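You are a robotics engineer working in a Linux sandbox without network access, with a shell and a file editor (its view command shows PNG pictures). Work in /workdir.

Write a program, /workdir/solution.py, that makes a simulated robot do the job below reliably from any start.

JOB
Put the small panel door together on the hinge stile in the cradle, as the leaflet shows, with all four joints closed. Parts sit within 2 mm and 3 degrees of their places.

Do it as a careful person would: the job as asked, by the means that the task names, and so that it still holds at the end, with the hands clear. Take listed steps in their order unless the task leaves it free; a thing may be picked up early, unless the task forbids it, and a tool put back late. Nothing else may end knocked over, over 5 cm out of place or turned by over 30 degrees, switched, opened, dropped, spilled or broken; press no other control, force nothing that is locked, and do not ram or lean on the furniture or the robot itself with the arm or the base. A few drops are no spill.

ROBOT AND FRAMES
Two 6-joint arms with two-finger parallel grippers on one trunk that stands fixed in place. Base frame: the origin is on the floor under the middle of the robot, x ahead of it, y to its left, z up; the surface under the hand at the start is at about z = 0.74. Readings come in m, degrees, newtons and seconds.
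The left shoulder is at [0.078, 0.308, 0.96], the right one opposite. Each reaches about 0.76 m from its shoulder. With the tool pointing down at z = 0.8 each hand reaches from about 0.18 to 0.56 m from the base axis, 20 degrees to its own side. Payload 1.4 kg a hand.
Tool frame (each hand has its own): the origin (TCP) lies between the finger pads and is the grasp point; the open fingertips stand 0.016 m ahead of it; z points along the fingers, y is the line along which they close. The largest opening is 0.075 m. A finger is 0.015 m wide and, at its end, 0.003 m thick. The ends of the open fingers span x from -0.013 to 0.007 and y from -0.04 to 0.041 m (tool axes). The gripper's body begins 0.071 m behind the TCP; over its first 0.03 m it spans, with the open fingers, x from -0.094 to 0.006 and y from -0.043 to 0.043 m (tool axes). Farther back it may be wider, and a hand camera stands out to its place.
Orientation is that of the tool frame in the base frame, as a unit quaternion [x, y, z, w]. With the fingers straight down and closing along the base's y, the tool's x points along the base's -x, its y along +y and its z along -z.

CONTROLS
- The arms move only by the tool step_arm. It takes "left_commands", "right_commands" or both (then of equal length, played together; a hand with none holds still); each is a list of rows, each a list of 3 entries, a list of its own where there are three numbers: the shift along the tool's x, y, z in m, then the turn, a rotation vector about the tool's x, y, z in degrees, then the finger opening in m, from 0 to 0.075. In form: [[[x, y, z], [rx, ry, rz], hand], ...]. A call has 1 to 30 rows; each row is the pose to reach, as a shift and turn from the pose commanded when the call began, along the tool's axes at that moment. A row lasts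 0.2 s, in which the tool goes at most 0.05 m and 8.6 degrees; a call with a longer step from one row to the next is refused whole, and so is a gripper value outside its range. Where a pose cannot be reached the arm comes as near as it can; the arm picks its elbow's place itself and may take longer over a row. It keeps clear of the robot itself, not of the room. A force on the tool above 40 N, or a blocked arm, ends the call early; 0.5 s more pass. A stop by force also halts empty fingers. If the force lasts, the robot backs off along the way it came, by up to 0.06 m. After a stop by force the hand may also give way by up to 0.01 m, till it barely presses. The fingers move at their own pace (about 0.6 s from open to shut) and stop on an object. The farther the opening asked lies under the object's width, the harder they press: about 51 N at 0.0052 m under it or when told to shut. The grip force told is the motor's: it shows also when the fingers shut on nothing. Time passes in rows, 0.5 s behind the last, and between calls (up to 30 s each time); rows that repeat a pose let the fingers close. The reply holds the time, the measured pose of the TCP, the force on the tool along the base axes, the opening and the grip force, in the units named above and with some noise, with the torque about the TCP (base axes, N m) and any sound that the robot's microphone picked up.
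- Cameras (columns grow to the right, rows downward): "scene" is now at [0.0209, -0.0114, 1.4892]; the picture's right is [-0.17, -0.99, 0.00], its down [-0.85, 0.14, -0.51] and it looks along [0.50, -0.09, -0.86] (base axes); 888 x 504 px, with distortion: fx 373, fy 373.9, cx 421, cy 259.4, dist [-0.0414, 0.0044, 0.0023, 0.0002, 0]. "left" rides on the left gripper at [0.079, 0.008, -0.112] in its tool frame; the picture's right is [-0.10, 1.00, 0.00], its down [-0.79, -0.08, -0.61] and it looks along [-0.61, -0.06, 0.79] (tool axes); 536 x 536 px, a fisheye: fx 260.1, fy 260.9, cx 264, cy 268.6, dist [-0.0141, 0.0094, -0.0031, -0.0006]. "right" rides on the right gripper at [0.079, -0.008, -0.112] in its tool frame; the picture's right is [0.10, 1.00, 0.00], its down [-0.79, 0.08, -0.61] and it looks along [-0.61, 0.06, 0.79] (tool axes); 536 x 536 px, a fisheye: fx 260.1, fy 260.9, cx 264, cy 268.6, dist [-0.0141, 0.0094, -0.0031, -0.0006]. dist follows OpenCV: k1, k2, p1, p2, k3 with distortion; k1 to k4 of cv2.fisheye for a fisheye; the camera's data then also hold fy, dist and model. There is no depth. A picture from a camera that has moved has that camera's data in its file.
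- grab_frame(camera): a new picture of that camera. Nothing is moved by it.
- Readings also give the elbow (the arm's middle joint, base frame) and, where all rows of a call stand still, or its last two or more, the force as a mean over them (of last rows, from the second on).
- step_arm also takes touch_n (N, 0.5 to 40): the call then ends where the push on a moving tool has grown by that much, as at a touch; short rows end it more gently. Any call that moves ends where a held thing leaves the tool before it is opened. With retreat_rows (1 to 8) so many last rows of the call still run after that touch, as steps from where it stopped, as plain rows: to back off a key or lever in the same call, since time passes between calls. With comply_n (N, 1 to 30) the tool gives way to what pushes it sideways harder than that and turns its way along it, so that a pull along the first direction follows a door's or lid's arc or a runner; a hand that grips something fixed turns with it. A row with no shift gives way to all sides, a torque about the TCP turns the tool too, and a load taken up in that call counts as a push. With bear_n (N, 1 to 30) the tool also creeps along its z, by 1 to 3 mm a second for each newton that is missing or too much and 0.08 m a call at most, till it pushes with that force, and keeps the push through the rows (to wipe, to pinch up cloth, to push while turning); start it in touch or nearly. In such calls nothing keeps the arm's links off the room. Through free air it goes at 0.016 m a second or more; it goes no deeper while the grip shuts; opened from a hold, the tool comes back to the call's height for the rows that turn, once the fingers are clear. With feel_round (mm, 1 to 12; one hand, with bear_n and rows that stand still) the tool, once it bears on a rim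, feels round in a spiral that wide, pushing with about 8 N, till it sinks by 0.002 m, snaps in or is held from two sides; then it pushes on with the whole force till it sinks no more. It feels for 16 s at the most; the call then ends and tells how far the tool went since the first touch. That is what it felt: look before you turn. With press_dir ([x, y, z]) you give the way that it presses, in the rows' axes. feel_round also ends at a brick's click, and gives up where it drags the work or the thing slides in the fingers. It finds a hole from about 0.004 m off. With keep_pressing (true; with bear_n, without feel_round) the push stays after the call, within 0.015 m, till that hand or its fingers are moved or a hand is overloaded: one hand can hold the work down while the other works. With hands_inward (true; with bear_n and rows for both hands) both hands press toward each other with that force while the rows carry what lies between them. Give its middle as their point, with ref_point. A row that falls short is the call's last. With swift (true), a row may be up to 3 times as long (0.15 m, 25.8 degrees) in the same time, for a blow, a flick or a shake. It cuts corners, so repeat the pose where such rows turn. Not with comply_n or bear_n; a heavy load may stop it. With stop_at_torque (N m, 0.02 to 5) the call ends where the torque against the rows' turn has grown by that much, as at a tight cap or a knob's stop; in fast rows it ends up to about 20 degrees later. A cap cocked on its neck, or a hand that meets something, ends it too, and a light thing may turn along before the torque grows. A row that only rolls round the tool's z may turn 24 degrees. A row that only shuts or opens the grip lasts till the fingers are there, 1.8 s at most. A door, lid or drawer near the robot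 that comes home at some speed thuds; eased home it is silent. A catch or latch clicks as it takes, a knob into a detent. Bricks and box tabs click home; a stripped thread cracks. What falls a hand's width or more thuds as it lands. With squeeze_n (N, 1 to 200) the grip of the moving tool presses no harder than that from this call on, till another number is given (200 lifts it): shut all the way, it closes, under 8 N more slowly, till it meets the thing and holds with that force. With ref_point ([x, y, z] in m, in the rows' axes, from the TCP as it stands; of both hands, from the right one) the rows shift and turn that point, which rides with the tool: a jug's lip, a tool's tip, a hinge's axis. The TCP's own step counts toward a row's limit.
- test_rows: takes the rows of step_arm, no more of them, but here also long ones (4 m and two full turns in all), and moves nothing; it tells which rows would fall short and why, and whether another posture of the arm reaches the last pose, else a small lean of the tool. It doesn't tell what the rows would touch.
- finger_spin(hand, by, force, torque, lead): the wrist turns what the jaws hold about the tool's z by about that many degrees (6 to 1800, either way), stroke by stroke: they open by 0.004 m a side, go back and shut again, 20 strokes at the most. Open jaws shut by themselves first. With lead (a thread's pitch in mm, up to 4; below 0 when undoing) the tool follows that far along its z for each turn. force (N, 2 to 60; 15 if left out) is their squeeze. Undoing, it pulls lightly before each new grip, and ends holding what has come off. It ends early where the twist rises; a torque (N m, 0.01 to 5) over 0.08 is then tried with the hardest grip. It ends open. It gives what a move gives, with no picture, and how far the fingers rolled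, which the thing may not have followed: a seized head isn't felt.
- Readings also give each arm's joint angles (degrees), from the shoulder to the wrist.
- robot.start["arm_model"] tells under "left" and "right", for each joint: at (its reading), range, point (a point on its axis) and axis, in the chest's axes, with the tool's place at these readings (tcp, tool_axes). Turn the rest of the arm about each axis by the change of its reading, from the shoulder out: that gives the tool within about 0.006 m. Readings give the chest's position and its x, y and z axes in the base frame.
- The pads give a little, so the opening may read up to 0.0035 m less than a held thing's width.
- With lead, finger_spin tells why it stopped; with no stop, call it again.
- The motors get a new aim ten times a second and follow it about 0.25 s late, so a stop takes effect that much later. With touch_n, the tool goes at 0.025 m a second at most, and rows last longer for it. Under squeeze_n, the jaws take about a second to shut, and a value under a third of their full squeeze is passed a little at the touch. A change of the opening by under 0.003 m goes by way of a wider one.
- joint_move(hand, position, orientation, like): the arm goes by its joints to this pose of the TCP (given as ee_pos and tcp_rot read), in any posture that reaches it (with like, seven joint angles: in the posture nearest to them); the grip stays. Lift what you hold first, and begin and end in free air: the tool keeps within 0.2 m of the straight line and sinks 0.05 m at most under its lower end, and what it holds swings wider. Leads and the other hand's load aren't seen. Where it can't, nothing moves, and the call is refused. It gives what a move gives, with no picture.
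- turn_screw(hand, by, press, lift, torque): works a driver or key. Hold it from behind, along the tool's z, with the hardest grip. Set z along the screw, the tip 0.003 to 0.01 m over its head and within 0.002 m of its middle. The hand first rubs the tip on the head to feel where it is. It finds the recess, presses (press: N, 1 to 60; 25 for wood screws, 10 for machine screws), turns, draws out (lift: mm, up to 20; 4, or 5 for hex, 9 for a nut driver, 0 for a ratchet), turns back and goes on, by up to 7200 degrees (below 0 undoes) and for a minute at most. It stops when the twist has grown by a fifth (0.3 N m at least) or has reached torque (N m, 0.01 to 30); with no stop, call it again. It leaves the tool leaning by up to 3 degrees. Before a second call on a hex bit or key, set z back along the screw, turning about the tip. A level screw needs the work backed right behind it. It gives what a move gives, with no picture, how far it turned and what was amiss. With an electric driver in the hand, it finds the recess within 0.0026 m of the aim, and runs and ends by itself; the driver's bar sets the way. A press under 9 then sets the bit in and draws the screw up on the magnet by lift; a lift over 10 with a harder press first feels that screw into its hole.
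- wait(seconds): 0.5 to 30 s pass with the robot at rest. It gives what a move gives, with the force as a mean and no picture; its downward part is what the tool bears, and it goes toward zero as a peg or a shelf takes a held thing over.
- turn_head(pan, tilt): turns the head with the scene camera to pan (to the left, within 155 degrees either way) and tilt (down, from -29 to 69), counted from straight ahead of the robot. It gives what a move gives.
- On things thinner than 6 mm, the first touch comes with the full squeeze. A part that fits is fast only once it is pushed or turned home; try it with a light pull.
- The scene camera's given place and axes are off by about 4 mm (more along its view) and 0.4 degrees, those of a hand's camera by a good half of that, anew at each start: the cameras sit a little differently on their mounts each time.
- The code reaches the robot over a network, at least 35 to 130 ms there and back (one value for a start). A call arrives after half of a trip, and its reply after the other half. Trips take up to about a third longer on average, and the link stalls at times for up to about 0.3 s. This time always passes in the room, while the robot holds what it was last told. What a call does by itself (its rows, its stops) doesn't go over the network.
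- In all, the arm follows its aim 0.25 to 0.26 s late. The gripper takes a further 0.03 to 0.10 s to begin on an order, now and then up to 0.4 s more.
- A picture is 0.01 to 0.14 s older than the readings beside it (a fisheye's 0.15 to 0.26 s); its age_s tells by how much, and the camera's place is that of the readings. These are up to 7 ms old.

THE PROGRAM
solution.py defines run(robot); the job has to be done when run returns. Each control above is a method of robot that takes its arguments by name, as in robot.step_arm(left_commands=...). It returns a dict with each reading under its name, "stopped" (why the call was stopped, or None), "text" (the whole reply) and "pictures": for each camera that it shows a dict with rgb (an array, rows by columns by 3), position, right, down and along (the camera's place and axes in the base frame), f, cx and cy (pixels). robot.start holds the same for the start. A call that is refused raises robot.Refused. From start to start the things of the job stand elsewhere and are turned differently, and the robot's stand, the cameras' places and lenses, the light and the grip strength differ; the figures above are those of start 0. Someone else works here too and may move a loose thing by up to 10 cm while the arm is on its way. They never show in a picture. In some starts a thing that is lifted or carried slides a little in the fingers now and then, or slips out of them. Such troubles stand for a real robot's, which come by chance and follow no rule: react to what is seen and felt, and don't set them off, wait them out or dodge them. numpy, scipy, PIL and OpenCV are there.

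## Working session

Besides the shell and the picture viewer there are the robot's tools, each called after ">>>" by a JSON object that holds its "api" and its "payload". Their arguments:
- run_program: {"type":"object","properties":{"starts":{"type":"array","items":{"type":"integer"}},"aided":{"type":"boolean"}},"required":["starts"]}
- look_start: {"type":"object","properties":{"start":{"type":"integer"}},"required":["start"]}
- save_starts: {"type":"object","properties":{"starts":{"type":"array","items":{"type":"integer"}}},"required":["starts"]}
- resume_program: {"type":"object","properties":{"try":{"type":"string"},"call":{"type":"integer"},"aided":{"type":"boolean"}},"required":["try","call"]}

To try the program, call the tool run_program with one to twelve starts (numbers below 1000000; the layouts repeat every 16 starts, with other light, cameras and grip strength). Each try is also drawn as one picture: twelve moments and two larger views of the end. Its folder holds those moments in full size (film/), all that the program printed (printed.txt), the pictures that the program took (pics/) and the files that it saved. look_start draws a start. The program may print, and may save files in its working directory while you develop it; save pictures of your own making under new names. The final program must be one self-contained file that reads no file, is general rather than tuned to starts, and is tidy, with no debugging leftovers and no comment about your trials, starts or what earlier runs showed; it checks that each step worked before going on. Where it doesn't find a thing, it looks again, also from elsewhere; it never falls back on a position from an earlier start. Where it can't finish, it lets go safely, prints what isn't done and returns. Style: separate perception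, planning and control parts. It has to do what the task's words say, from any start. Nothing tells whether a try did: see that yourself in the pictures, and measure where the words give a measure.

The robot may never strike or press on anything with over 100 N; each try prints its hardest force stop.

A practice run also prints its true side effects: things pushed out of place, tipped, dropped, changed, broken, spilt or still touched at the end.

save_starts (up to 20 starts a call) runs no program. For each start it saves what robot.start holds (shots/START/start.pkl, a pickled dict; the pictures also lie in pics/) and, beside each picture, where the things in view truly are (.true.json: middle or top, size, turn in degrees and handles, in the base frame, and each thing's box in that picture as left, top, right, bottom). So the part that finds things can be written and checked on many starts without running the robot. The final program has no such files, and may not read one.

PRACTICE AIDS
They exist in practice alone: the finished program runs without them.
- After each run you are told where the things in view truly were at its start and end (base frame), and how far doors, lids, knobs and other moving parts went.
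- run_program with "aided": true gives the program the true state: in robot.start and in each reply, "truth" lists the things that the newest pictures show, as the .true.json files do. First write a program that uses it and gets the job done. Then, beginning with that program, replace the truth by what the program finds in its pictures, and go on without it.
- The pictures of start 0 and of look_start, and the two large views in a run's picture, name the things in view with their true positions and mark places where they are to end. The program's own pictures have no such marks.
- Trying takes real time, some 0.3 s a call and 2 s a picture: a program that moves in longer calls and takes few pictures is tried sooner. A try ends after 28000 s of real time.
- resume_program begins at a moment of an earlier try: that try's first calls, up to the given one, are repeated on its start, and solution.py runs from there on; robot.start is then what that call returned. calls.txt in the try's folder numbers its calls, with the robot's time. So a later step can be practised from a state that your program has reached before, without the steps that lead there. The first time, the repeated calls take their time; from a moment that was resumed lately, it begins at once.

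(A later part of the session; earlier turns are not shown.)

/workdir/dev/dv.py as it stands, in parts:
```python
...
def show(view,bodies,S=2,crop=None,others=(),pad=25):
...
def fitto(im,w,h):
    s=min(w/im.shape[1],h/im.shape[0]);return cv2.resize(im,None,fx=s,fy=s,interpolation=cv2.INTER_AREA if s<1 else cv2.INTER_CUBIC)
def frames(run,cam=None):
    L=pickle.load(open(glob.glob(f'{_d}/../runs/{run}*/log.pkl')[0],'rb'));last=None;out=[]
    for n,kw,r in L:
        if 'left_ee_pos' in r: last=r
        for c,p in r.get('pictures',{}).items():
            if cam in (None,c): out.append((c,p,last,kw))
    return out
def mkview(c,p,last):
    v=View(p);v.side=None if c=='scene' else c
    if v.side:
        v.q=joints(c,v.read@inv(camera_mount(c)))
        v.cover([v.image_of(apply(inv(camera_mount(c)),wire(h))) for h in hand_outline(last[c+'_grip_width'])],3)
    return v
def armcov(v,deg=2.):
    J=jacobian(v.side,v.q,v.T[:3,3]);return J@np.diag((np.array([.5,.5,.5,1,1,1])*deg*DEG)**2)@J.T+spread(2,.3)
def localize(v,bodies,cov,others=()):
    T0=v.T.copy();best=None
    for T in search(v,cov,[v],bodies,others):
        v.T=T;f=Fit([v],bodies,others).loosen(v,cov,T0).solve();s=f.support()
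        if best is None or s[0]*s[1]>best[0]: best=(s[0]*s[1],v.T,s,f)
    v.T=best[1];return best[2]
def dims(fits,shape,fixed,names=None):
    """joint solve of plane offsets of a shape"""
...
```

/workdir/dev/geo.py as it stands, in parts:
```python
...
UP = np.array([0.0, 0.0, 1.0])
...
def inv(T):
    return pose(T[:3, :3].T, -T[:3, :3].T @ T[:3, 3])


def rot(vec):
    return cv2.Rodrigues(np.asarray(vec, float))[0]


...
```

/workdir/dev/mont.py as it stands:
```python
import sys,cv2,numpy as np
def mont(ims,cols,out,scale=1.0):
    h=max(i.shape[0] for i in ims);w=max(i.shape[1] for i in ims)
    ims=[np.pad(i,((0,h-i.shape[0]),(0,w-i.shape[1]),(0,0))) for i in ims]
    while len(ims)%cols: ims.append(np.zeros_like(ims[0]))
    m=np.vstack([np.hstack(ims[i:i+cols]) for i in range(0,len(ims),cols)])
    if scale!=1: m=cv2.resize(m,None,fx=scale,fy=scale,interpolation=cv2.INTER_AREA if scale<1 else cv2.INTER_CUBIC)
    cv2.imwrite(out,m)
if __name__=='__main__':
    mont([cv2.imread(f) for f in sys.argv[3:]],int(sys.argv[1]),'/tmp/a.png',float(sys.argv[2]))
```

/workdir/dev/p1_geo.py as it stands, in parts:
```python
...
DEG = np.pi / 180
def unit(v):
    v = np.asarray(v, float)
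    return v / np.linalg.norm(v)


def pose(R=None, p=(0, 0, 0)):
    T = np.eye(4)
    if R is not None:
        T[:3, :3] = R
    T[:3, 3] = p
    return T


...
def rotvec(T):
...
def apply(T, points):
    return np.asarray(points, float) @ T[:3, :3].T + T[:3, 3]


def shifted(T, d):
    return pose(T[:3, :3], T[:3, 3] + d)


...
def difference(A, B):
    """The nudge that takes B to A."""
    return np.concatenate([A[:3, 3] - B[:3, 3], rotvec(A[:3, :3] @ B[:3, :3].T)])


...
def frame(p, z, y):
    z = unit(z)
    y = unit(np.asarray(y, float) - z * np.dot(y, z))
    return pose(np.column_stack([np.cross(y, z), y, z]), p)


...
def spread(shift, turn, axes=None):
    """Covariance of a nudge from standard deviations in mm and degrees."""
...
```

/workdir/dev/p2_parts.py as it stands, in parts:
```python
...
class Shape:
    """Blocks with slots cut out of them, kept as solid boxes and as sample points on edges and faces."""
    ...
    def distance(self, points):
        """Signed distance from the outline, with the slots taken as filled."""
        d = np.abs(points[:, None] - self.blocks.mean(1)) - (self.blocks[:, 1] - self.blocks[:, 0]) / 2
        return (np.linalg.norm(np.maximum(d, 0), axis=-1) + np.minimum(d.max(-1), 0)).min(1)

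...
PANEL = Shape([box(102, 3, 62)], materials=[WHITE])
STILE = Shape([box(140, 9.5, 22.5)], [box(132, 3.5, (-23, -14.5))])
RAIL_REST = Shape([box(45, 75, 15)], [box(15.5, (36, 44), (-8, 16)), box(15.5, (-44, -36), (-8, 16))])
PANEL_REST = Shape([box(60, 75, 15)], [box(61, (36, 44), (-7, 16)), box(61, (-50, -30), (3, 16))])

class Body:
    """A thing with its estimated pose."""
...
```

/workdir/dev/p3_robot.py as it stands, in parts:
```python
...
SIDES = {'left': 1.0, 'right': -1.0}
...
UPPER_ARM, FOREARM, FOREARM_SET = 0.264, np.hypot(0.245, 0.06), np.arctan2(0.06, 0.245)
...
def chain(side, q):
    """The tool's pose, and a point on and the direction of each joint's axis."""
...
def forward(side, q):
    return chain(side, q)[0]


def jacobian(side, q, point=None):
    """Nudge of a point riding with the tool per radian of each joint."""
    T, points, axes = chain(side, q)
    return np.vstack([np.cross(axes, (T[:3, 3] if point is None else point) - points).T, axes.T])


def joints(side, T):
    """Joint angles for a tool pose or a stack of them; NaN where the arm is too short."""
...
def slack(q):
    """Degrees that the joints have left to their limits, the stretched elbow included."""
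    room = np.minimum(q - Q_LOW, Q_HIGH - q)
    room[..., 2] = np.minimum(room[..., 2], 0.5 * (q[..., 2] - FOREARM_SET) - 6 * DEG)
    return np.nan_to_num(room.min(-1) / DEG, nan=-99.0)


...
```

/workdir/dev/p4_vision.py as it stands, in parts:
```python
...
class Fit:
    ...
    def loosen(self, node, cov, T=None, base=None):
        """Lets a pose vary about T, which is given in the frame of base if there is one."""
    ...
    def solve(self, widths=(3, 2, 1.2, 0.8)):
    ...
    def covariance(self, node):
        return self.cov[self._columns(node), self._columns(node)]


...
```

View /tmp/a.png

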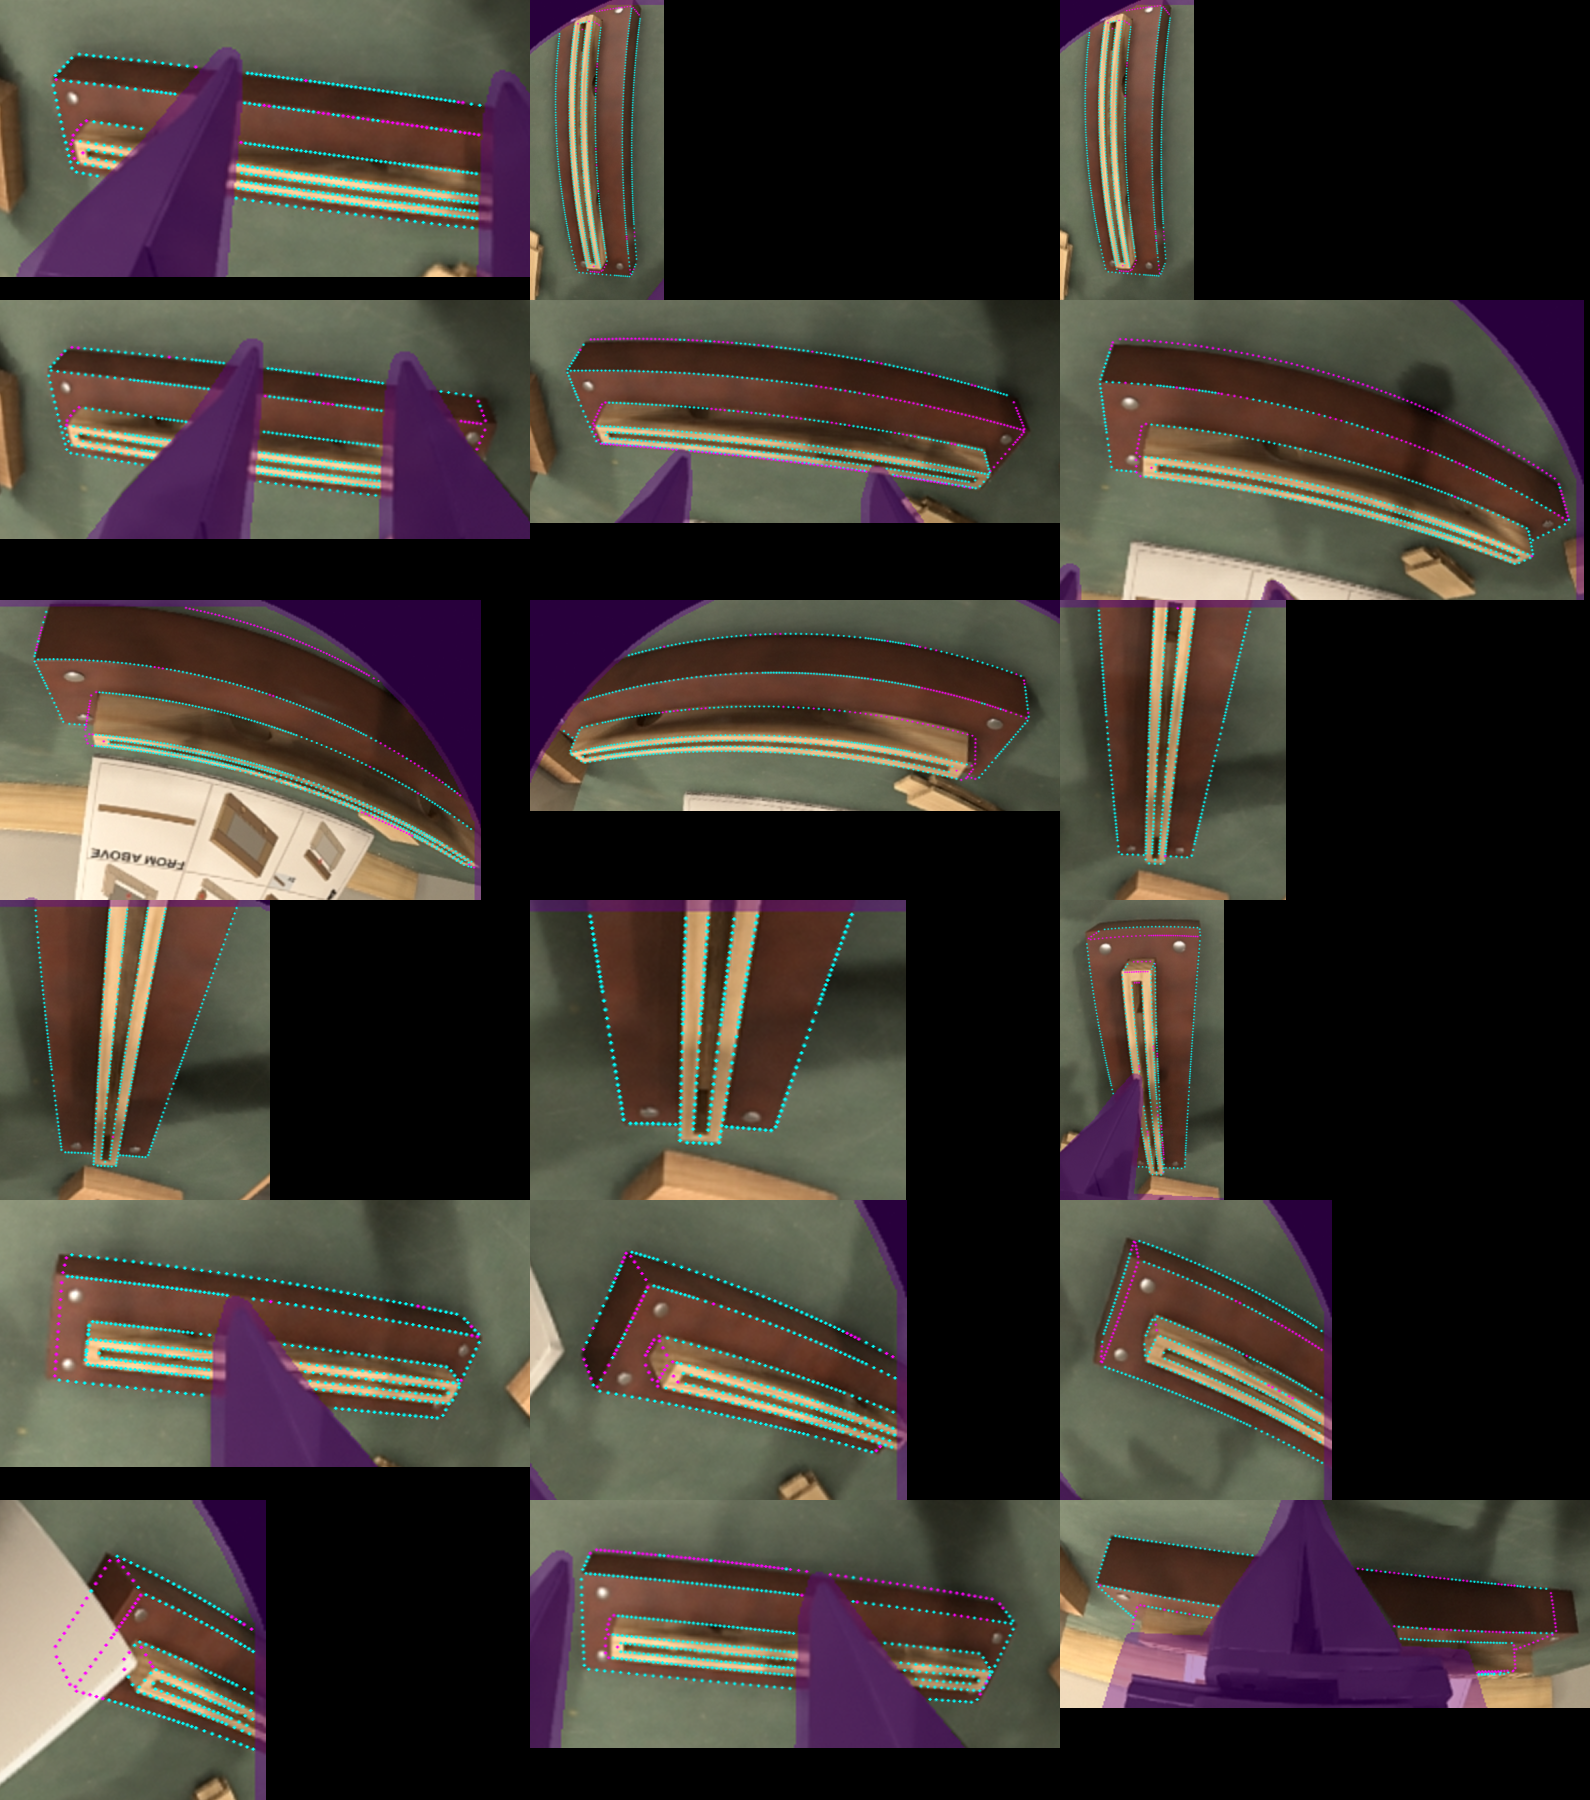

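```bash
cd /workdir/dev && cat > t.py <<'E'
from dv import *
CRADLE = Shape([box(165, 40, (-57, -23)), box(140, 9.5, (-23, 0))], [box(132, 3.4, (-8, 1))], [RED, WOOD])
F=frames('004','right')[1:]+frames('003','right')[1:]+frames('004','left')[1:3]
def Y(yaw,p): return pose(rot(UP*yaw*DEG),p)
cr=Body('cradle',CRADLE,Y(-90,[.5,-.11,.797]));ims=[];fits=[]
pr=Body('pr',PANEL_REST,Y(-14,[.533,-.423,.755]));pa=Body('pa',PANEL,Y(-14,[.542,-.384,.81]));st=Body('st',STILE,Y(-14,[.523,-.462,.7805]));rr=Body('rr',RAIL_REST,Y(-114,[.471,.221,.755]))
V=[]
for c,p,last,kw in F:
    v=mkview(c,p,last);t=time.time();s=localize(v,[cr],armcov(v),[pa,st,pr])
    d=difference(v.T,v.read)
    print(c,'%.2f %d'%s,d[:3]*1e3,d[3:]/DEG,end=' | ');V.append(v)
    if s[0]>.35: fits.append(Fit([v],[cr],[pa,st,pr]).loosen(v,armcov(v),v.read).solve((1.5,1)))
print();dims(fits,CRADLE,[(0,-140),(0,140),(1,-9.5),(2,0)])
vs=[V[i] for i in (5,6,12,13,14,15,16,24)]
f=Fit(vs,[cr,pr,pa,st])
for v in vs: f.loosen(v,armcov(v),v.read)
for b in (pr,pa,st): f.loosen(b,spread(2,1))
f.solve();print([difference(b.T,b0) *[1e3,1e3,1e3,57,57,57] for b,_,b0,_ in f.priors[-3:]])
dims([f],PANEL_REST,[(2,-15)]);dims([f],PANEL,[]);dims([f],STILE,[])
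for v in vs[1:6]: ims.append(fitto(show(v,[pr,pa,st],3,True),530,500))
F=frames('003','left')[1:]
ra=Body('ra',RAIL,Y(37,[.457,.395,.7495])@pose(rot(EX*90*DEG)));fr=[];frr=[]
for k,(c,p,last,kw) in enumerate(F[1:]):
    v=mkview(c,p,last);s=localize(v,[ra,rr],armcov(v));print(s)
    f=Fit([v],[ra]).loosen(v,armcov(v),v.read).solve((1.5,1));fr.append(f)
    if k in (1,3): ims.append(fitto(show(v,[ra],3,True),530,500))
    v=copy.copy(v);f=Fit([v],[rr]).loosen(v,armcov(v),v.read).solve((3,2,1.5,1));frr.append(f)
    if k in (0,4): ims.append(fitto(show(v,[rr],3,True),530,500))
dims(fr,RAIL,[(2,77),(2,-77),(1,9.5),(0,-22.5)]);dims(frr,RAIL_REST,[(1,75),(1,-75),(2,15),(0,45)])
mont(ims,3,'/tmp/a.png')
E
time python3 t.py
```

```text
right 0.67 220 [ 3.38 -8.77  2.62] [-2.97  1.19  1.88] | right 0.71 382 [10.3  -3.39  5.37] [-3.42  1.09  1.53] | right 0.71 382 [10.   -3.72  5.59] [-3.41  1.12  1.59] | right 0.64 208 [ 2.51 -9.05  1.95] [-3.03  1.22  2.17] | right 0.64 401 [ 5.32 -7.27  2.05] [-3.42  2.65  0.87] | right 0.61 408 [ 2.56 -1.58 -1.14] [-2.77  3.37  0.12] | right 0.61 368 [ 5.5  -3.03 -7.  ] [-2.51  3.8  -0.75] | right 0.66 429 [ 4.8  -9.44 -2.56] [-4.43  2.3   0.38] | right 0.71 272 [ 2.68 -0.52 -1.  ] [-1.71  2.36  1.18] | right 0.72 295 [ 4.58 -4.56 -1.11] [-2.31  2.26  0.75] | right 0.72 157 [ 2.49 -3.8  -6.04] [-1.61  2.24  0.63] | right 0.64 339 [6.74 0.17 2.07] [-2.42  2.38  1.2 ] | right 0.67 263 [2.84 1.59 4.36] [-2.08  2.36  1.49] | right 0.62 221 [0.25 5.48 3.59] [-0.69  3.19  0.57] | right 0.63 214 [1.27 0.37 4.59] [-1.5   3.35  0.89] | right 0.58 105 [-1.77  8.1   4.03] [-0.31  3.04 -0.08] | right 0.64 255 [ 3.01 -0.56  3.35] [-2.54  2.06  1.28] | right 0.32 171 [ 0.91 -7.31  0.65] [-3.25  2.11  1.78] | right 0.34 170 [ 0.85 -6.9   3.28] [-3.39  1.88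  1.92] | right 0.34 159 [ 1.27 -6.17  2.59] [-3.46  1.85  1.68] | right 0.46 224 [ 5.38 -4.56  1.36] [-3.68  2.69  0.74] | right 0.50 177 [ 4.52 -9.36  2.03] [-2.62  1.38  1.89] | right 0.64 440 [ 4.57 -1.68  3.67] [-2.91  2.15  1.57] | right 0.61 546 [ 2.86 -1.53  3.22] [-2.99  2.25  1.48] | right 0.59 440 [4.8  1.46 4.75] [-2.35  2.8   1.37] | right 0.64 456 [ 2.17 -7.6   1.79] [-3.42  1.9   1.46] | right 0.60 502 [-4.86 -8.64 -7.7 ] [-4.57  4.42  1.33] | left 0.50 245 [-11.77   2.67   1.93] [0.36 4.14 4.49] | left 0.51 245 [-11.87   2.37   2.18] [0.41 4.16 4.52] | 
x-165:-164.93(0.15)  x-140:-140.00(0.00)  x-132:-132.29(0.27)  x132:132.35(0.19)  x140:140.00(0.00)  x165:164.90(0.10)  y-40:-39.58(0.04)  y-9.5:-9.50(0.00)  y-3.4:-3.12(0.03)  y3.4:3.54(0.04)  y9.5:9.99(0.04)  y40:40.22(0.07)  z-57:-56.38(0.13)  z-23:-23.34(0.05)  z-8:-8.00(10.00)  z0:-0.00(0.00)
[array([-0.28, -0.82,  0.33, -0.26, -0.33,  0.03]), array([-0.36, -0.74,  0.52, -0.12, -0.31,  0.01]), array([-0.58, -0.5 ,  0.91, -0.13, -0.31,  0.01])]
x-60:-60.18(1.93)  x60:60.05(1.96)  y-75:-75.48(1.81)  y-50:-51.29(1.82)  y-30:-29.64(1.81)  y36:36.07(1.81)  y44:44.49(1.81)  y75:75.10(1.80)  z-15:-15.00(0.00)  z-7:-7.00(10.00)  z3:3.00(10.00)  z15:14.42(0.17)
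x-102:-101.91(1.93)  x102:102.61(1.97)  y-3:-2.78(1.93)  y3:2.97(1.93)  z-62:-60.78(1.96)  z62:61.65(1.93)
x-140:-139.89(1.93)  x-132:-132.00(10.00)  x132:132.00(10.00)  x140:140.20(2.06)  y-9.5:-9.56(1.93)  y-3.5:-3.50(10.00)  y3.5:3.50(10.00)  y9.5:9.48(1.93)  z-22.5:-22.73(1.94)  z-14.5:-14.50(10.00)  z22.5:22.37(1.94)
(np.float64(0.7559063024553503), np.int64(180))
(np.float64(0.7337301596717256), np.int64(78))
(np.float64(0.63442416529179), np.int64(224))
(np.float64(0.7423695161190736), np.int64(159))
(np.float64(0.7280109020037171), np.int64(256))
x-22.5:-22.50(0.00)  x-14.5:-14.28(0.16)  x14.5:14.91(0.21)  x22.5:22.64(0.15)  y-9.5:-8.86(0.21)  y-3.5:-3.12(0.83)  y-3.3:-3.03(0.30)  y3.3:2.90(0.26)  y3.5:4.24(0.99)  y9.5:9.50(0.00)  z-77:-77.00(0.00)  z-55:-55.33(0.16)  z55:54.86(0.18)  z77:77.00(0.00)
x-45:-45.20(0.30)  x-15.5:-16.56(0.33)  x15.5:16.55(0.33)  x45:45.00(0.00)  y-75:-75.00(0.00)  y-44:-44.00(0.19)  y-36:-35.97(0.20)  y36:36.05(0.28)  y44:43.84(0.29)  y75:75.00(0.00)  z-15:-14.52(0.32)  z-8:-8.00(10.00)  z15:15.00(0.00)
real	0m27.973s
user	0m26.559s
sys	0m1.479s
```

View /tmp/a.png

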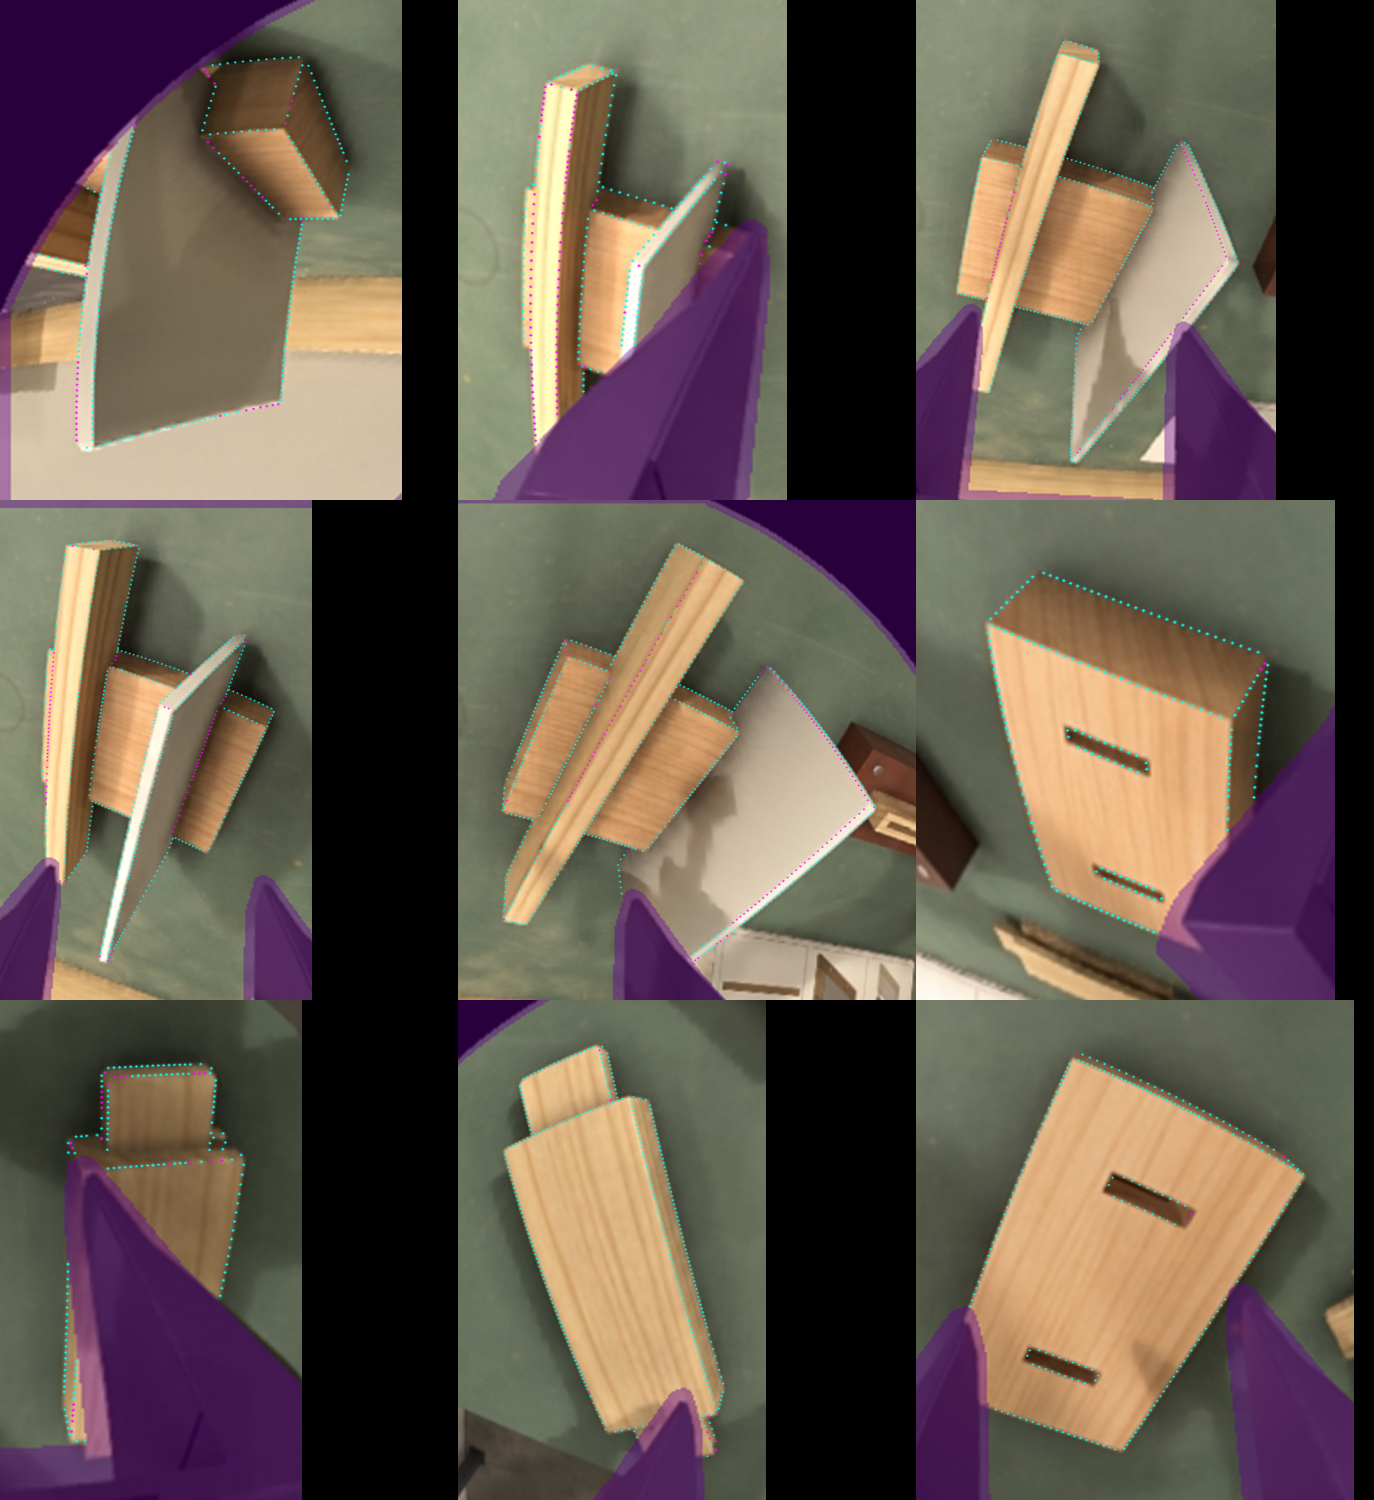

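```bash
cd /workdir/dev && sed -i 's/^CRADLE = .*/CRADLE = Shape([box(165, 40, (-57, -23)), box(140, 9.5, (-23, 0))], [box(132.3, 3.4, (-8, 1))], [RED, WOOD])/; s/^RAIL = .*/RAIL = Shape([box(22.5, 9.5, 55), box(14.5, 3.1, 76.8)], [box((14.5, 23), 3.4, 56)])/; s/^STILE = .*/STILE = Shape([box(140, 9.5, 22.5)], [box(132.3, 3.4, (-23, -14.5))])/; s/box(15.5, /box(16.5, /g; s/(-50, -30)/(-50.5, -29.5)/' p2_parts.py && cat > t.py <<'E'
from dv import *
def Y(yaw,p): return pose(rot(UP*yaw*DEG),p)
cr=Body('cradle',CRADLE,Y(-90,[.5,-.11,.797]))
pr=Body('pr',PANEL_REST,Y(-14,[.533,-.423,.755]));pa=Body('pa',PANEL,Y(-14,[.542,-.384,.81]));st=Body('st',STILE,Y(-14,[.523,-.462,.7805]));rr=Body('rr',RAIL_REST,Y(-114,[.471,.221,.755]))
D=[]
for c,p,last,kw in frames('004','right')[:-3]+frames('003','right')[1:]:
    v=mkview(c,p,last);localize(v,[cr,rr,pr,st],armcov(v),[pa]);f=Fit([v],[cr,rr,pr,st,pa]).loosen(v,armcov(v,4)+spread(5,1),v.read).solve((1.5,1))
    D.append((v.q,v.read,v.T,f.covariance(v)))
pickle.dump(D,open('/tmp/D.pkl','wb'))
E
python3 t.py; cat > t2.py <<'E'
from dv import *
D=pickle.load(open('/tmp/D.pkl','rb'))
def grav(side,q):
    T,P,A=chain(side,q);tau=np.zeros(6)
    for k,c,m in ((1,(P[1]+P[2])/2,1.2),(2,(P[2]+P[3])/2,1.0),(3,P[4],.45),(4,P[5],.4),(5,apply(T,[-.035,0,-.09]),.6)):
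        tau[:k+1]+=(np.cross(c-P[:k+1],-UP*m*9.81)*A[:k+1]).sum(1)
    return tau
for mode in range(4):
    rows=[];ys=[];W=[]
    for q,Tr,T,C in D:
        J=jacobian('right',q,Tr[:3,3]);t=grav('right',q);B=[J*2*DEG,np.kron(np.eye(2),Tr[:3,:3])*[.002,.002,.002,.005,.005,.005]]
        if mode in(1,3): B.append(J*t*np.array([.3,.3,.3,1,1,1])*DEG)
        if mode in(2,3): B.append(J*np.tanh(t/.03)*1*DEG)
        rows.append(np.hstack(B));ys.append(difference(T,Tr));W.append(np.linalg.inv(C+spread(1,.2)))
    H=np.eye(rows[0].shape[1])+sum(a.T@w@a for a,w in zip(rows,W));x=np.linalg.solve(H,sum(a.T@w@y for a,w,y in zip(rows,W,ys)))
    R=np.array([(y-a@x)*[1e3,1e3,1e3,57.3,57.3,57.3] for a,y in zip(rows,ys)])
    print(mode,'rms',R.std(0));print(x.reshape(-1,6))
for (q,Tr,T,C),a,y in zip(D,rows,ys): print(np.round(q/DEG).astype(int),np.linalg.solve(jacobian('right',q,Tr[:3,3]),y)/DEG,(y-a@x)*[1e3,1e3,1e3,57.3,57.3,57.3])
E
python3 t2.py
```

```text
0 rms [1.87 4.1  2.72 0.42 0.53 0.17]
[[ 0.12  1.54 -1.87  2.17  0.92 -0.58]
 [-0.15  1.24 -0.16 -0.25  0.22  0.11]]
1 rms [1.82 4.06 2.43 0.44 0.53 0.16]
[[ 0.14  1.72 -2.23  2.2   0.94 -0.56]
 [-0.26  0.87  0.1  -0.2   0.24  0.17]
 [ 0.   -0.14  0.36  0.43 -0.08  0.21]]
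2 rms [1.81 4.01 2.72 0.42 0.44 0.21]
[[ 0.13  1.21 -1.56  2.22  0.9  -0.58]
 [-0.26  0.81  0.02  0.04  0.05  0.03]
 [ 0.    0.6  -0.78  0.27 -0.03  0.8 ]]
3 rms [1.83 4.05 2.43 0.44 0.49 0.21]
[[ 0.14  1.44 -1.76  2.22  0.92 -0.57]
 [-0.33  0.85  0.01 -0.07  0.08  0.08]
 [ 0.   -0.19  0.3   0.06  0.    0.02]
 [ 0.    0.72 -0.88  0.22 -0.03  0.8 ]]
[17 14 88 78 90 17] [ 0.31  2.68 -3.01  3.32  1.89 -1.04] [-2.57  0.48 -3.38  0.03 -0.51 -0.09]
[35 33 74 72 90 34] [-0.33  3.01 -4.23  4.53  2.1  -1.74] [ 1.29 -3.29  0.14 -0.24 -0.22 -0.03]
[ 43  32  77  71  90 -45] [-0.38  3.54 -4.92  5.    2.14 -1.59] [ 3.4  -4.1   0.89 -0.4  -0.03 -0.21]
[ 43  32  77  71  90 -46] [-0.3   3.55 -4.93  5.06  2.18 -1.57] [ 3.11 -3.79  1.02 -0.46 -0.02 -0.16]
[35 33 75 72 90 36] [-0.02  3.07 -4.26  4.61  2.21 -1.62] [ 0.09 -1.93 -0.07 -0.39 -0.2   0.17]
[ 30  19 105  32 103  29] [-0.32  2.86 -3.58  4.25  1.51 -1.65] [ 0.75 -2.8  -1.38  0.23 -0.17 -0.03]
[ 15   6 127   4 102  12] [ 0.27  3.14 -3.06  3.55  1.35 -1.21] [-1.1   0.61 -4.49  0.39 -0.31  0.37]
[ 18   6 153 -52 108   6] [-0.32  3.53 -3.34  3.61  0.72 -1.18] [-0.17 -1.75 -3.71  0.35 -0.12  0.47]
[ 46  26 104   6 126  31] [-0.55  2.57 -3.17  3.95  1.02 -2.2 ] [ 2.8  -5.37 -1.   -0.06  0.06  0.34]
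[  4  36  63  75  46 -82] [ 0.59  3.9  -6.1   5.79  1.71 -1.06] [ 2.81  2.49  1.69  0.09 -0.17  0.24]
[ 14  37  77  51  46 -69] [ 0.08  3.63 -5.77  6.22  1.73 -1.66] [ 2.94 -1.1   1.95 -0.04 -0.12  0.17]
[  9  34  77  51  29 -69] [ 0.45  3.81 -5.74  6.33  1.8  -1.68] [ 1.8   1.77  0.75 -0.12  0.08  0.37]
[ 13  31  87  58  73 -75] [-1.02  2.73 -3.85  4.69  1.19 -2.49] [ 1.4  -9.23 -0.55  0.63 -0.52  0.01]
[ 7 25 78 78 90  8] [ 0.76  3.25 -4.25  4.09  1.63 -0.82] [-0.73  3.71 -1.08  0.19 -0.26  0.16]
[-18  24  90  46  85 -15] [ 1.44  2.75 -3.62  4.39  1.73  0.03] [ 1.23  9.01 -1.02  0.33 -0.38  0.08]
[  2  27  86  45 111   3] [ 0.69  2.86 -4.06  4.64  1.34 -0.73] [-0.18  2.92 -0.19  0.47 -0.41  0.58]
[-28  32  78  46  79 -23] [ 1.3   2.75 -3.8   4.56  1.62  0.17] [ 2.95  8.94 -0.46  0.53 -0.38 -0.08]
[15 23 84 73 90 16] [ 0.32  3.05 -3.93  3.99  1.8  -1.02] [-1.22  1.08 -1.16  0.05 -0.28 -0.08]
[ 28  26 130   1 103  26] [-0.33  2.65 -3.73  4.47  1.44 -1.86] [ 0.33 -2.83  0.03  0.2  -0.2   0.2 ]
[29 29 90 60 90 28] [-0.27  3.04 -4.23  4.52  2.02 -1.58] [ 0.69 -2.58  0.24 -0.19 -0.15 -0.13]
[23 52 56 71 90 23] [ 0.3   4.37 -7.55  6.53  1.96 -1.19] [ 2.76  2.26  3.53 -0.2  -0.    0.07]
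[22 64 41 75 90 22] [  0.34   5.51 -10.15   8.01   1.99  -1.13] [ 3.27  2.72  4.28 -0.25  0.05  0.03]
[10 55 60 66 90 10] [ 0.54  4.06 -7.    6.2   1.65 -0.91] [2.5  3.52 3.39 0.12 0.09 0.03]
[33 65 38 72 93 32] [-0.18  5.19 -9.35  7.8   1.97 -1.62] [ 4.63 -0.87  2.94 -0.21 -0.06 -0.02]
[27 69 29 77 88 27] [ 0.09  6.05 -8.09  8.31  2.2  -1.31] [-1.72 -1.67 -6.02 -1.59  2.18 -0.17]
```

```bash
cd /workdir/dev && cat > t2.py <<'E'
from dv import *
D=pickle.load(open('/tmp/D.pkl','rb'))[:-1]
def grav(side,q):
    T,P,A=chain(side,q);tau=np.zeros((6,3))
    for k,c,m in ((1,(P[1]+P[2])/2,1.2),(2,(P[2]+P[3])/2,1.0),(3,P[4],.45),(4,P[5],.4),(5,apply(T,[-.035,0,-.09]),.6)):
        tau[:k+1]+=np.cross(c-P[:k+1],-UP*m*9.81)
    return tau
def tw(a,p,c): return np.r_[np.cross(a,c-p),a]
def feats(q,Tr):
    J=jacobian('right',q,Tr[:3,3]);T,P,A=chain('right',q);M=grav('right',q);t=(M*A).sum(1);c=Tr[:3,3];F={}
    F['off']=J*2*DEG;F['mount']=np.kron(np.eye(2),Tr[:3,:3])*[.002,.002,.002,.005,.005,.005]
    F['grav']=J*t*np.array([.3,.3,.3,1,1,1])*DEG
    F['lash']=J*np.tanh(t/.03)*DEG
    F['scale']=J*(q-Q_ZERO)*.02
    F['basetilt']=np.array([tw(e,P[0],c) for e in (EX,EY)]).T*DEG
    F['baseshift']=np.eye(6)[:,:3]*.004
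    F['len']=np.array([np.r_[unit(P[k+1]-P[k]),0,0,0] for k in (1,2)]).T*.003
    F['bend']=np.array([tw(M[k]-t[k]*A[k],P[k],c) for k in range(6)]).T*.3*DEG
    F['twist']=np.array([tw(np.cross(A[k],unit(P[k+1]-P[k])),P[k],c) for k in (1,2)]+[tw(unit(P[k+1]-P[k]),P[k],c) for k in (1,2)]).T*DEG
    F['sin']=np.hstack([J*np.sin(q),J*np.cos(q)])*DEG
    return F
Fs=[feats(q,Tr) for q,Tr,T,C in D];y=np.concatenate([difference(T,Tr) for q,Tr,T,C in D])
from scipy.linalg import block_diag
N=block_diag(*[C+spread(.5,.1) for *_,C in D])
def ev(keys):
    A=np.vstack([np.hstack([F[k] for k in keys]) for F in Fs]);K=A@A.T+N;a=np.linalg.solve(K,y)
    return .5*y@a+.5*np.linalg.slogdet(K)[1],A.T@a,((y-A@A.T@a).reshape(-1,6)*[1e3,1e3,1e3,57.3,57.3,57.3]).std(0)
keys=['off','mount']
for it in range(4):
    r=sorted((ev(keys+[k])[0],k) for k in Fs[0] if k not in keys);print([(round(a),k) for a,k in r]);keys.append(r[0][1]);e=ev(keys);print(keys,e[2]);i=0
    for k in keys: n=Fs[0][k].shape[1];print('   ',k,e[1][i:i+n]);i+=n
E
python3 t2.py
```

```text
[(-695, 'baseshift'), (-422, 'sin'), (-300, 'scale'), (-47, 'len'), (-13, 'grav'), (-2, 'bend'), (34, 'basetilt'), (206, 'lash'), (242, 'twist')]
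['off', 'mount', 'baseshift'] [0.76 2.13 1.4  0.26 0.27 0.12]
    off [ 0.25  0.28 -0.29  1.9   0.91 -0.45]
    mount [ 0.45 -0.11 -1.07 -1.02  0.38  0.04]
    baseshift [ 3.62  0.24 -0.52]
[(-732, 'basetilt'), (-724, 'grav'), (-723, 'sin'), (-720, 'scale'), (-716, 'lash'), (-711, 'bend'), (-703, 'len'), (-692, 'twist')]
['off', 'mount', 'baseshift', 'basetilt'] [0.74 2.08 1.19 0.15 0.25 0.11]
    off [ 0.25  0.65 -0.38  1.9   0.81 -0.43]
    mount [ 0.48  0.33 -1.22 -0.31  0.29 -0.03]
    baseshift [ 3.37  0.13 -1.01]
    basetilt [ 0.04 -0.85]
[(-763, 'lash'), (-757, 'grav'), (-752, 'sin'), (-751, 'bend'), (-750, 'scale'), (-736, 'len'), (-725, 'twist')]
['off', 'mount', 'baseshift', 'basetilt', 'lash'] [0.71 1.95 0.94 0.16 0.14 0.12]
    off [ 0.27  0.53 -0.27  1.83  0.74 -0.41]
    mount [ 0.5  -0.45 -0.76  0.04 -0.02 -0.27]
    baseshift [ 3.44  0.01 -0.54]
    basetilt [ 0.03 -0.96]
    lash [ 0.    0.27 -0.13  0.23  0.12  0.07]
[(-766, 'len'), (-765, 'bend'), (-761, 'grav'), (-761, 'scale'), (-760, 'sin'), (-757, 'twist')]
['off', 'mount', 'baseshift', 'basetilt', 'lash', 'len'] [0.63 1.98 0.98 0.17 0.14 0.12]
    off [ 0.27  0.56 -0.35  1.88  0.72 -0.42]
    mount [ 0.47 -0.12 -1.06  0.05 -0.1  -0.33]
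    baseshift [ 3.69  0.08 -0.75]
    basetilt [ 0.02 -0.91]
    lash [ 0.    0.28 -0.18  0.23  0.11  0.03]
    len [-0.18 -0.46]
```

```bash
cd /workdir/dev && cat >> p3_robot.py <<'E'
def hand_balls(width):
    """Centres and radii of balls that fill out a hand, in the tool frame; the camera's are for either side."""
    balls = []
    for s in (1, -1):
        for z, back, thick in ((14.5, 8, 3), (4, 17, 5), (-8, 28, 7), (-25, 42, 11), (-42, 55, 16), (-60, 70, 24)):
            r = thick / 2
            balls += [(x, s * (width / 2 / MM + r), z, r) for x in np.linspace(r - back, 7 - r, 2 if z > 0 else 3)]
    balls += [(x, y, -77, 15) for x in (-80, -56, -32, -8) for y in (-31, 0, 31)]
    balls += [(-44, 0, z, 33) for z in (-112, -140, -166)]
    balls += [(x, 0, -122, 13) for x in (0, 25, 50)] + [(84, y, -120, 24) for y in (-6, 6)]
    balls = np.array(balls) * MM
    return balls[:, :3], balls[:, 3]


def arm_balls(side, q):
    """Centres and radii of balls along the links, for a stack of joint angles."""
    s = SIDES[side]
    out = np.stack([np.cos(q[:, 0]), -s * np.sin(q[:, 0]), 0 * q[:, 0]], -1)

    def toward(angle):
        return out * np.sin(angle)[:, None] + UP * np.cos(angle)[:, None]

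    shoulder = [.06, .3 * s, .96] + .02 * out
    elbow = shoulder + UPPER_ARM * toward(q[:, 1])
    wrist = elbow + FOREARM * toward(q[:, 1] + q[:, 2] - FOREARM_SET)
    pitch = q[:, 1:4].sum(1)
    swivel = wrist + .074 * toward(pitch) + .05 * toward(pitch - np.pi / 2)
    centres = [(shoulder + elbow) / 2, elbow] + [elbow + k * (wrist - elbow) for k in (.25, .5, .75, 1)] + [(wrist + swivel) / 2, swivel]
    return np.stack(centres, 1), np.array([.05, .06, .05, .045, .04, .042, .042, .04])


E
cat >> dv.py <<'E'
def Y(yaw,p): return pose(rot(UP*yaw*DEG),p)
def truth(i):
    T={}
    for c in ['scene','left','right']:
        for t in json.load(open(f'{_d}/../shots/{i}/pics/000_{c}.true.json'))['things']: T[(t['name'],tuple(t['centre']))]=t
    B={};rails=[]
    for t in T.values():
        n,c=t['name'],np.array(t['centre'])
        if n=='hinge stile': B['cradle']=Body('cradle',CRADLE,Y(t['yaw'],[*c[:2],.797]))
        elif n=='door rail': rails.append(t)
        else:
            k,sh={'plywood panel':('panel',PANEL),'plain stile':('stile',STILE),'rail rest':('rail rest',RAIL_REST),'panel rest':('panel rest',PANEL_REST)}[n];B[k]=Body(k,sh,Y(t['yaw'],c))
    if 'cradle' not in B: B['cradle']=Body('cradle',CRADLE,Y(-90,{3:[.55,-.01,.797],9:[.55,.04,.797]}[i]))
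    return B,rails
E
cat > t.py <<'E'
from dv import *
def clear(side,Ts,bodies,w):
    q=joints(side,Ts);sl=slack(q);ok=sl>0;out=np.full(len(Ts),-1.)
    if ok.any():
        c,r=hand_balls(w);P=np.einsum('kij,bj->kbi',Ts[ok,:3,:3],c)+Ts[ok,None,:3,3];a,ra=arm_balls(side,q[ok]);P=np.concatenate([P,a],1);r=np.r_[r,ra]
        d=(P[...,2]-TABLE_Z-r).min(1)
        for b in bodies: d=np.minimum(d,(b.shape.distance(apply(inv(b.T),P.reshape(-1,3))).reshape(len(P),-1)-r).min(1))
        out[ok]=d
    return sl,out
def ring(p,y,zero,angs):
    return [frame(p,rot(np.array(y)*a*DEG)@zero,np.array(y)*s) for s in (1,-1) for a in angs]
for name,L,H,half in (('stile',140,22.5,110+22.5),('panel',102,62,55)):
  print(name)
  for i in range(16):
    B,_=truth(i);cr=B['cradle'];part=B[name]
    rails=[Body('r',RAIL,cr.T@pose(None,[s*.1175,0,.055])) for s in (1,-1)]
    obst=[cr,*rails]+([Body('p',PANEL,cr.T@pose(None,[0,0,.055]))] if name=='stile' else [])
    G=[];meta=[]
    for x in np.arange(-L+12,L-11,10):
      for zz in ([H-14] if name=='stile' or abs(x)<L-13 else [H-14,H-30,H-45]):
        for s in (1,-1):
            for a in range(-100,101,5):
                G.append(frame([x*MM,0,zz*MM],[np.sin(a*DEG),0,-np.cos(a*DEG)],EY*s));meta.append((int(x),int(zz),a,s))
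    G=np.array(G);meta=np.array(meta)
    c,r=hand_balls(.045);own=np.array([(part.shape.distance(apply(g,c[28+4:]))-r[32:]).min() for g in G])>.003
    sl,cl=clear('right',part.T@G,[b for b in B.values() if b is not part],.045);pick=np.where(own&(cl>.006),sl,-99)
    o=f'{i:2d}'
    for side in ('right','left'):
        best=np.full(len(G),-99.)
        for flip in (0,180):
            goal=cr.T@pose(rot(UP*flip*DEG),[0,0,half*MM]);m=np.full(len(G),99.)
            for up in ((0.0,.035) if name=='stile' else (0.05,.13)):
                sl,cl=clear(side,shifted(goal,up*UP)@G,obst,.035);m=np.minimum(m,np.where(own&(cl>.005),sl,-99))
            best=np.maximum(best,m)
        tot=np.minimum(best,pick) if side=='right' else best;k=tot.argmax();o+=f' | {side} best {tot[k]:.0f} {meta[k]}'
        ok=np.flatnonzero(tot>4)
        if len(ok): k=ok[np.abs(meta[ok,0]).argmin()];o+=f' central {meta[k]}'
        if side=='right': o+=f' goal-only {best.max():.0f}'
    print(o)
E
python3 t.py
```

```text
stile
 0 | right best 9 [-78   8  50   1] central [72  8 35  1] goal-only 22 | left best 27 [ 92   8 -70  -1] central [ 22   8 -55  -1]
 1 | right best 9 [-98   8  60   1] central [-78   8  60   1] goal-only 17 | left best 15 [-88   8  70  -1] central [-28   8  55   1]
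 2 | right best 20 [-78   8  55   1] central [-78   8  30   1] goal-only 25 | left best 27 [ 42   8 -70  -1] central [ 22   8 -55  -1]
 3 | right best 8 [-78   8  60   1] central [-78   8  55   1] goal-only 18 | left best 18 [112   8 -70   1] central [-28   8  60   1]
 4 | right best 6 [-78   8  60   1] central [-78   8  60   1] goal-only 14 | left best 19 [ 82   8 -75  -1] central [-28   8  65   1]
 5 | right best 23 [-128    8   60    1] central [-78   8  45   1] goal-only 27 | left best 23 [-28   8  65   1] central [  2   8 -25   1]
 6 | right best 9 [-98   8  60   1] central [-78   8  60   1] goal-only 17 | left best 15 [-88   8  70  -1] central [-28   8  55   1]
 7 | right best 14 [-78   8  45   1] central [-78   8  30   1] goal-only 25 | left best 27 [ 42   8 -70  -1] central [ 22   8 -55  -1]
 8 | right best 4 [-78   8  35   1] goal-only 46 | left best -99 [-128    8 -100    1]
 9 | right best 8 [-78   8  60   1] central [-78   8  60   1] goal-only 17 | left best 15 [-88   8  70  -1] central [-28   8  55   1]
10 | right best 21 [-78   8  55   1] central [-78   8  30   1] goal-only 26 | left best 25 [-58   8  65   1] central [ 12   8 -40  -1]
11 | right best 6 [-78   8  60   1] central [-78   8  60   1] goal-only 14 | left best 19 [ 82   8 -75  -1] central [-28   8  65   1]
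12 | right best -99 [-128    8 -100    1] goal-only -99 | left best 11 [ 82   8 -85  -1] central [ 82   8 -95  -1]
13 | right best 16 [-78   8  50   1] central [-78   8  35   1] goal-only 26 | left best 26 [-88   8  60  -1] central [  2   8 -25   1]
14 | right best 13 [-78   8  50   1] central [-78   8  45   1] goal-only 27 | left best 23 [-28   8  65   1] central [  2   8 -25   1]
15 | right best 21 [-78   8  60   1] central [-78   8  45   1] goal-only 27 | left best 23 [-28   8  65   1] central [  2   8 -25   1]
panel
 0 | right best 12 [-20  48  65   1] central [ 0 48 50  1] goal-only 12 | left best 25 [-90  17  70   1] central [-20  48  65   1]
 1 | right best 16 [-90  32  75   1] central [-30  48  70   1] goal-only 17 | left best 13 [-90  17  70  -1] central [-30  48  70   1]
 2 | right best 20 [-30  48  70   1] central [ 0 48 50  1] goal-only 22 | left best 24 [-90  32  70   1] central [-20  48  60   1]
 3 | right best 11 [-50  48  75   1] central [-30  48  70   1] goal-only 17 | left best 15 [-90  17  75   1] central [-30  48  70   1]
 4 | right best 7 [-50  48  75   1] central [-30  48  70   1] goal-only 11 | left best 18 [-90  17  75   1] central [-30  48  70   1]
 5 | right best 25 [-90  17  70   1] central [-20  48  60   1] goal-only 25 | left best 18 [-30  48  70   1] central [ 0 48 50  1]
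 6 | right best 13 [-50  48  75   1] central [-30  48  70   1] goal-only 17 | left best 13 [-90  17  70  -1] central [-30  48  70   1]
 7 | right best 18 [-30  48  70   1] central [ 0 48 50  1] goal-only 22 | left best 24 [-90  32  70   1] central [-20  48  60   1]
 8 | right best 4 [-40  48  50   1] goal-only 41 | left best -99 [ -90   48 -100    1]
 9 | right best 12 [-50  48  75   1] central [-30  48  70   1] goal-only 17 | left best 13 [-70  48  75  -1] central [-30  48  70   1]
10 | right best 22 [-30  48  70   1] central [-10  48  50   1] goal-only 22 | left best 22 [-40  48  70   1] central [-10  48  55   1]
11 | right best 7 [-50  48  75   1] central [-30  48  70   1] goal-only 11 | left best 18 [-90  17  75   1] central [-30  48  70   1]
12 | right best -99 [ -90   48 -100    1] goal-only 1 | left best 13 [-50  48  90   1] central [-50  48  85   1]
13 | right best 18 [-30  48  65   1] central [-10  48  55   1] goal-only 23 | left best 23 [-90  17  65  -1] central [ 0 48 50  1]
14 | right best 14 [-30  48  65   1] central [-20  48  60   1] goal-only 25 | left best 18 [-30  48  70   1] central [ 0 48 50  1]
15 | right best 18 [-30  48  70   1] central [-20  48  60   1] goal-only 25 | left best 18 [-30  48  70   1] central [ 0 48 50  1]
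```

```bash
cd /workdir/dev && cat > e3.py <<'E'
import pickle
np.set_printoptions(precision=2,suppress=True,linewidth=170)
def run(robot):
    rng=np.random.default_rng(0);L=[]
    for side,q0 in (('right',[10,25,95,30,60,-50]),('left',[20,15,115,10,105,20])):
        q0=np.array(q0)*DEG;T=forward(side,q0);st={'aim':T}
        r=robot.joint_move(hand=side,position=T[:3,3].tolist(),orientation=Rotation.from_matrix(T[:3,:3]).as_quat().tolist())
        def rd(r): return joints(side,pose(Rotation.from_quat(r[side+'_tcp_rot']).as_matrix(),r[side+'_ee_pos']))
        print(side,r['time'],r['stopped'],(rd(r)-q0)/DEG)
        def go(qs):
            rows=[]
            for q in qs:
                D=inv(st['aim'])@forward(side,q);rows.append([D[:3,3].tolist(),(rotvec(D)/DEG).tolist(),0.03])
            st['aim']=forward(side,qs[-1]);r=robot.step_arm(**{side+'_commands':rows});L.append((side,qs,rd(r),r[side+'_ft_force'],r['time']));return rd(r)
        for a in list(np.arange(0,2.1,.2))+list(np.arange(1.8,-2.1,-.2))+list(np.arange(-1.8,.1,.2)):
            q=q0+a*DEG*np.array([.6,1,-1,1,1,1]);go([q])
        for amp,n in (([.5,.7,.7,.7,.7,.9],8),([.8,1.1,1.1,1.1,1.1,1.4],12),([.8,1.1,1.1,1.1,1.1,1.4],-8),([0]*6,1)):
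            E=[]
            for k in range(8):
                q=q0+rng.normal(size=6)*DEG*.7;A=np.array(amp)*DEG*[1,1,-1,1,1,1]
                qs=[q+A*(-1)**i*(1-i/abs(n)) for i in range(abs(n)) for _ in range(1 if n>0 else 2)]+[q]
                E.append((go(qs)-q)/DEG)
            print(amp,n,'mean',np.mean(E,0),'sd',np.std(E,0))
    pickle.dump(L,open('log.pkl','wb'))
E
cat p1_geo.py p2_parts.py p3_robot.py e3.py > ../solution.py
```

```text
(no output)
```

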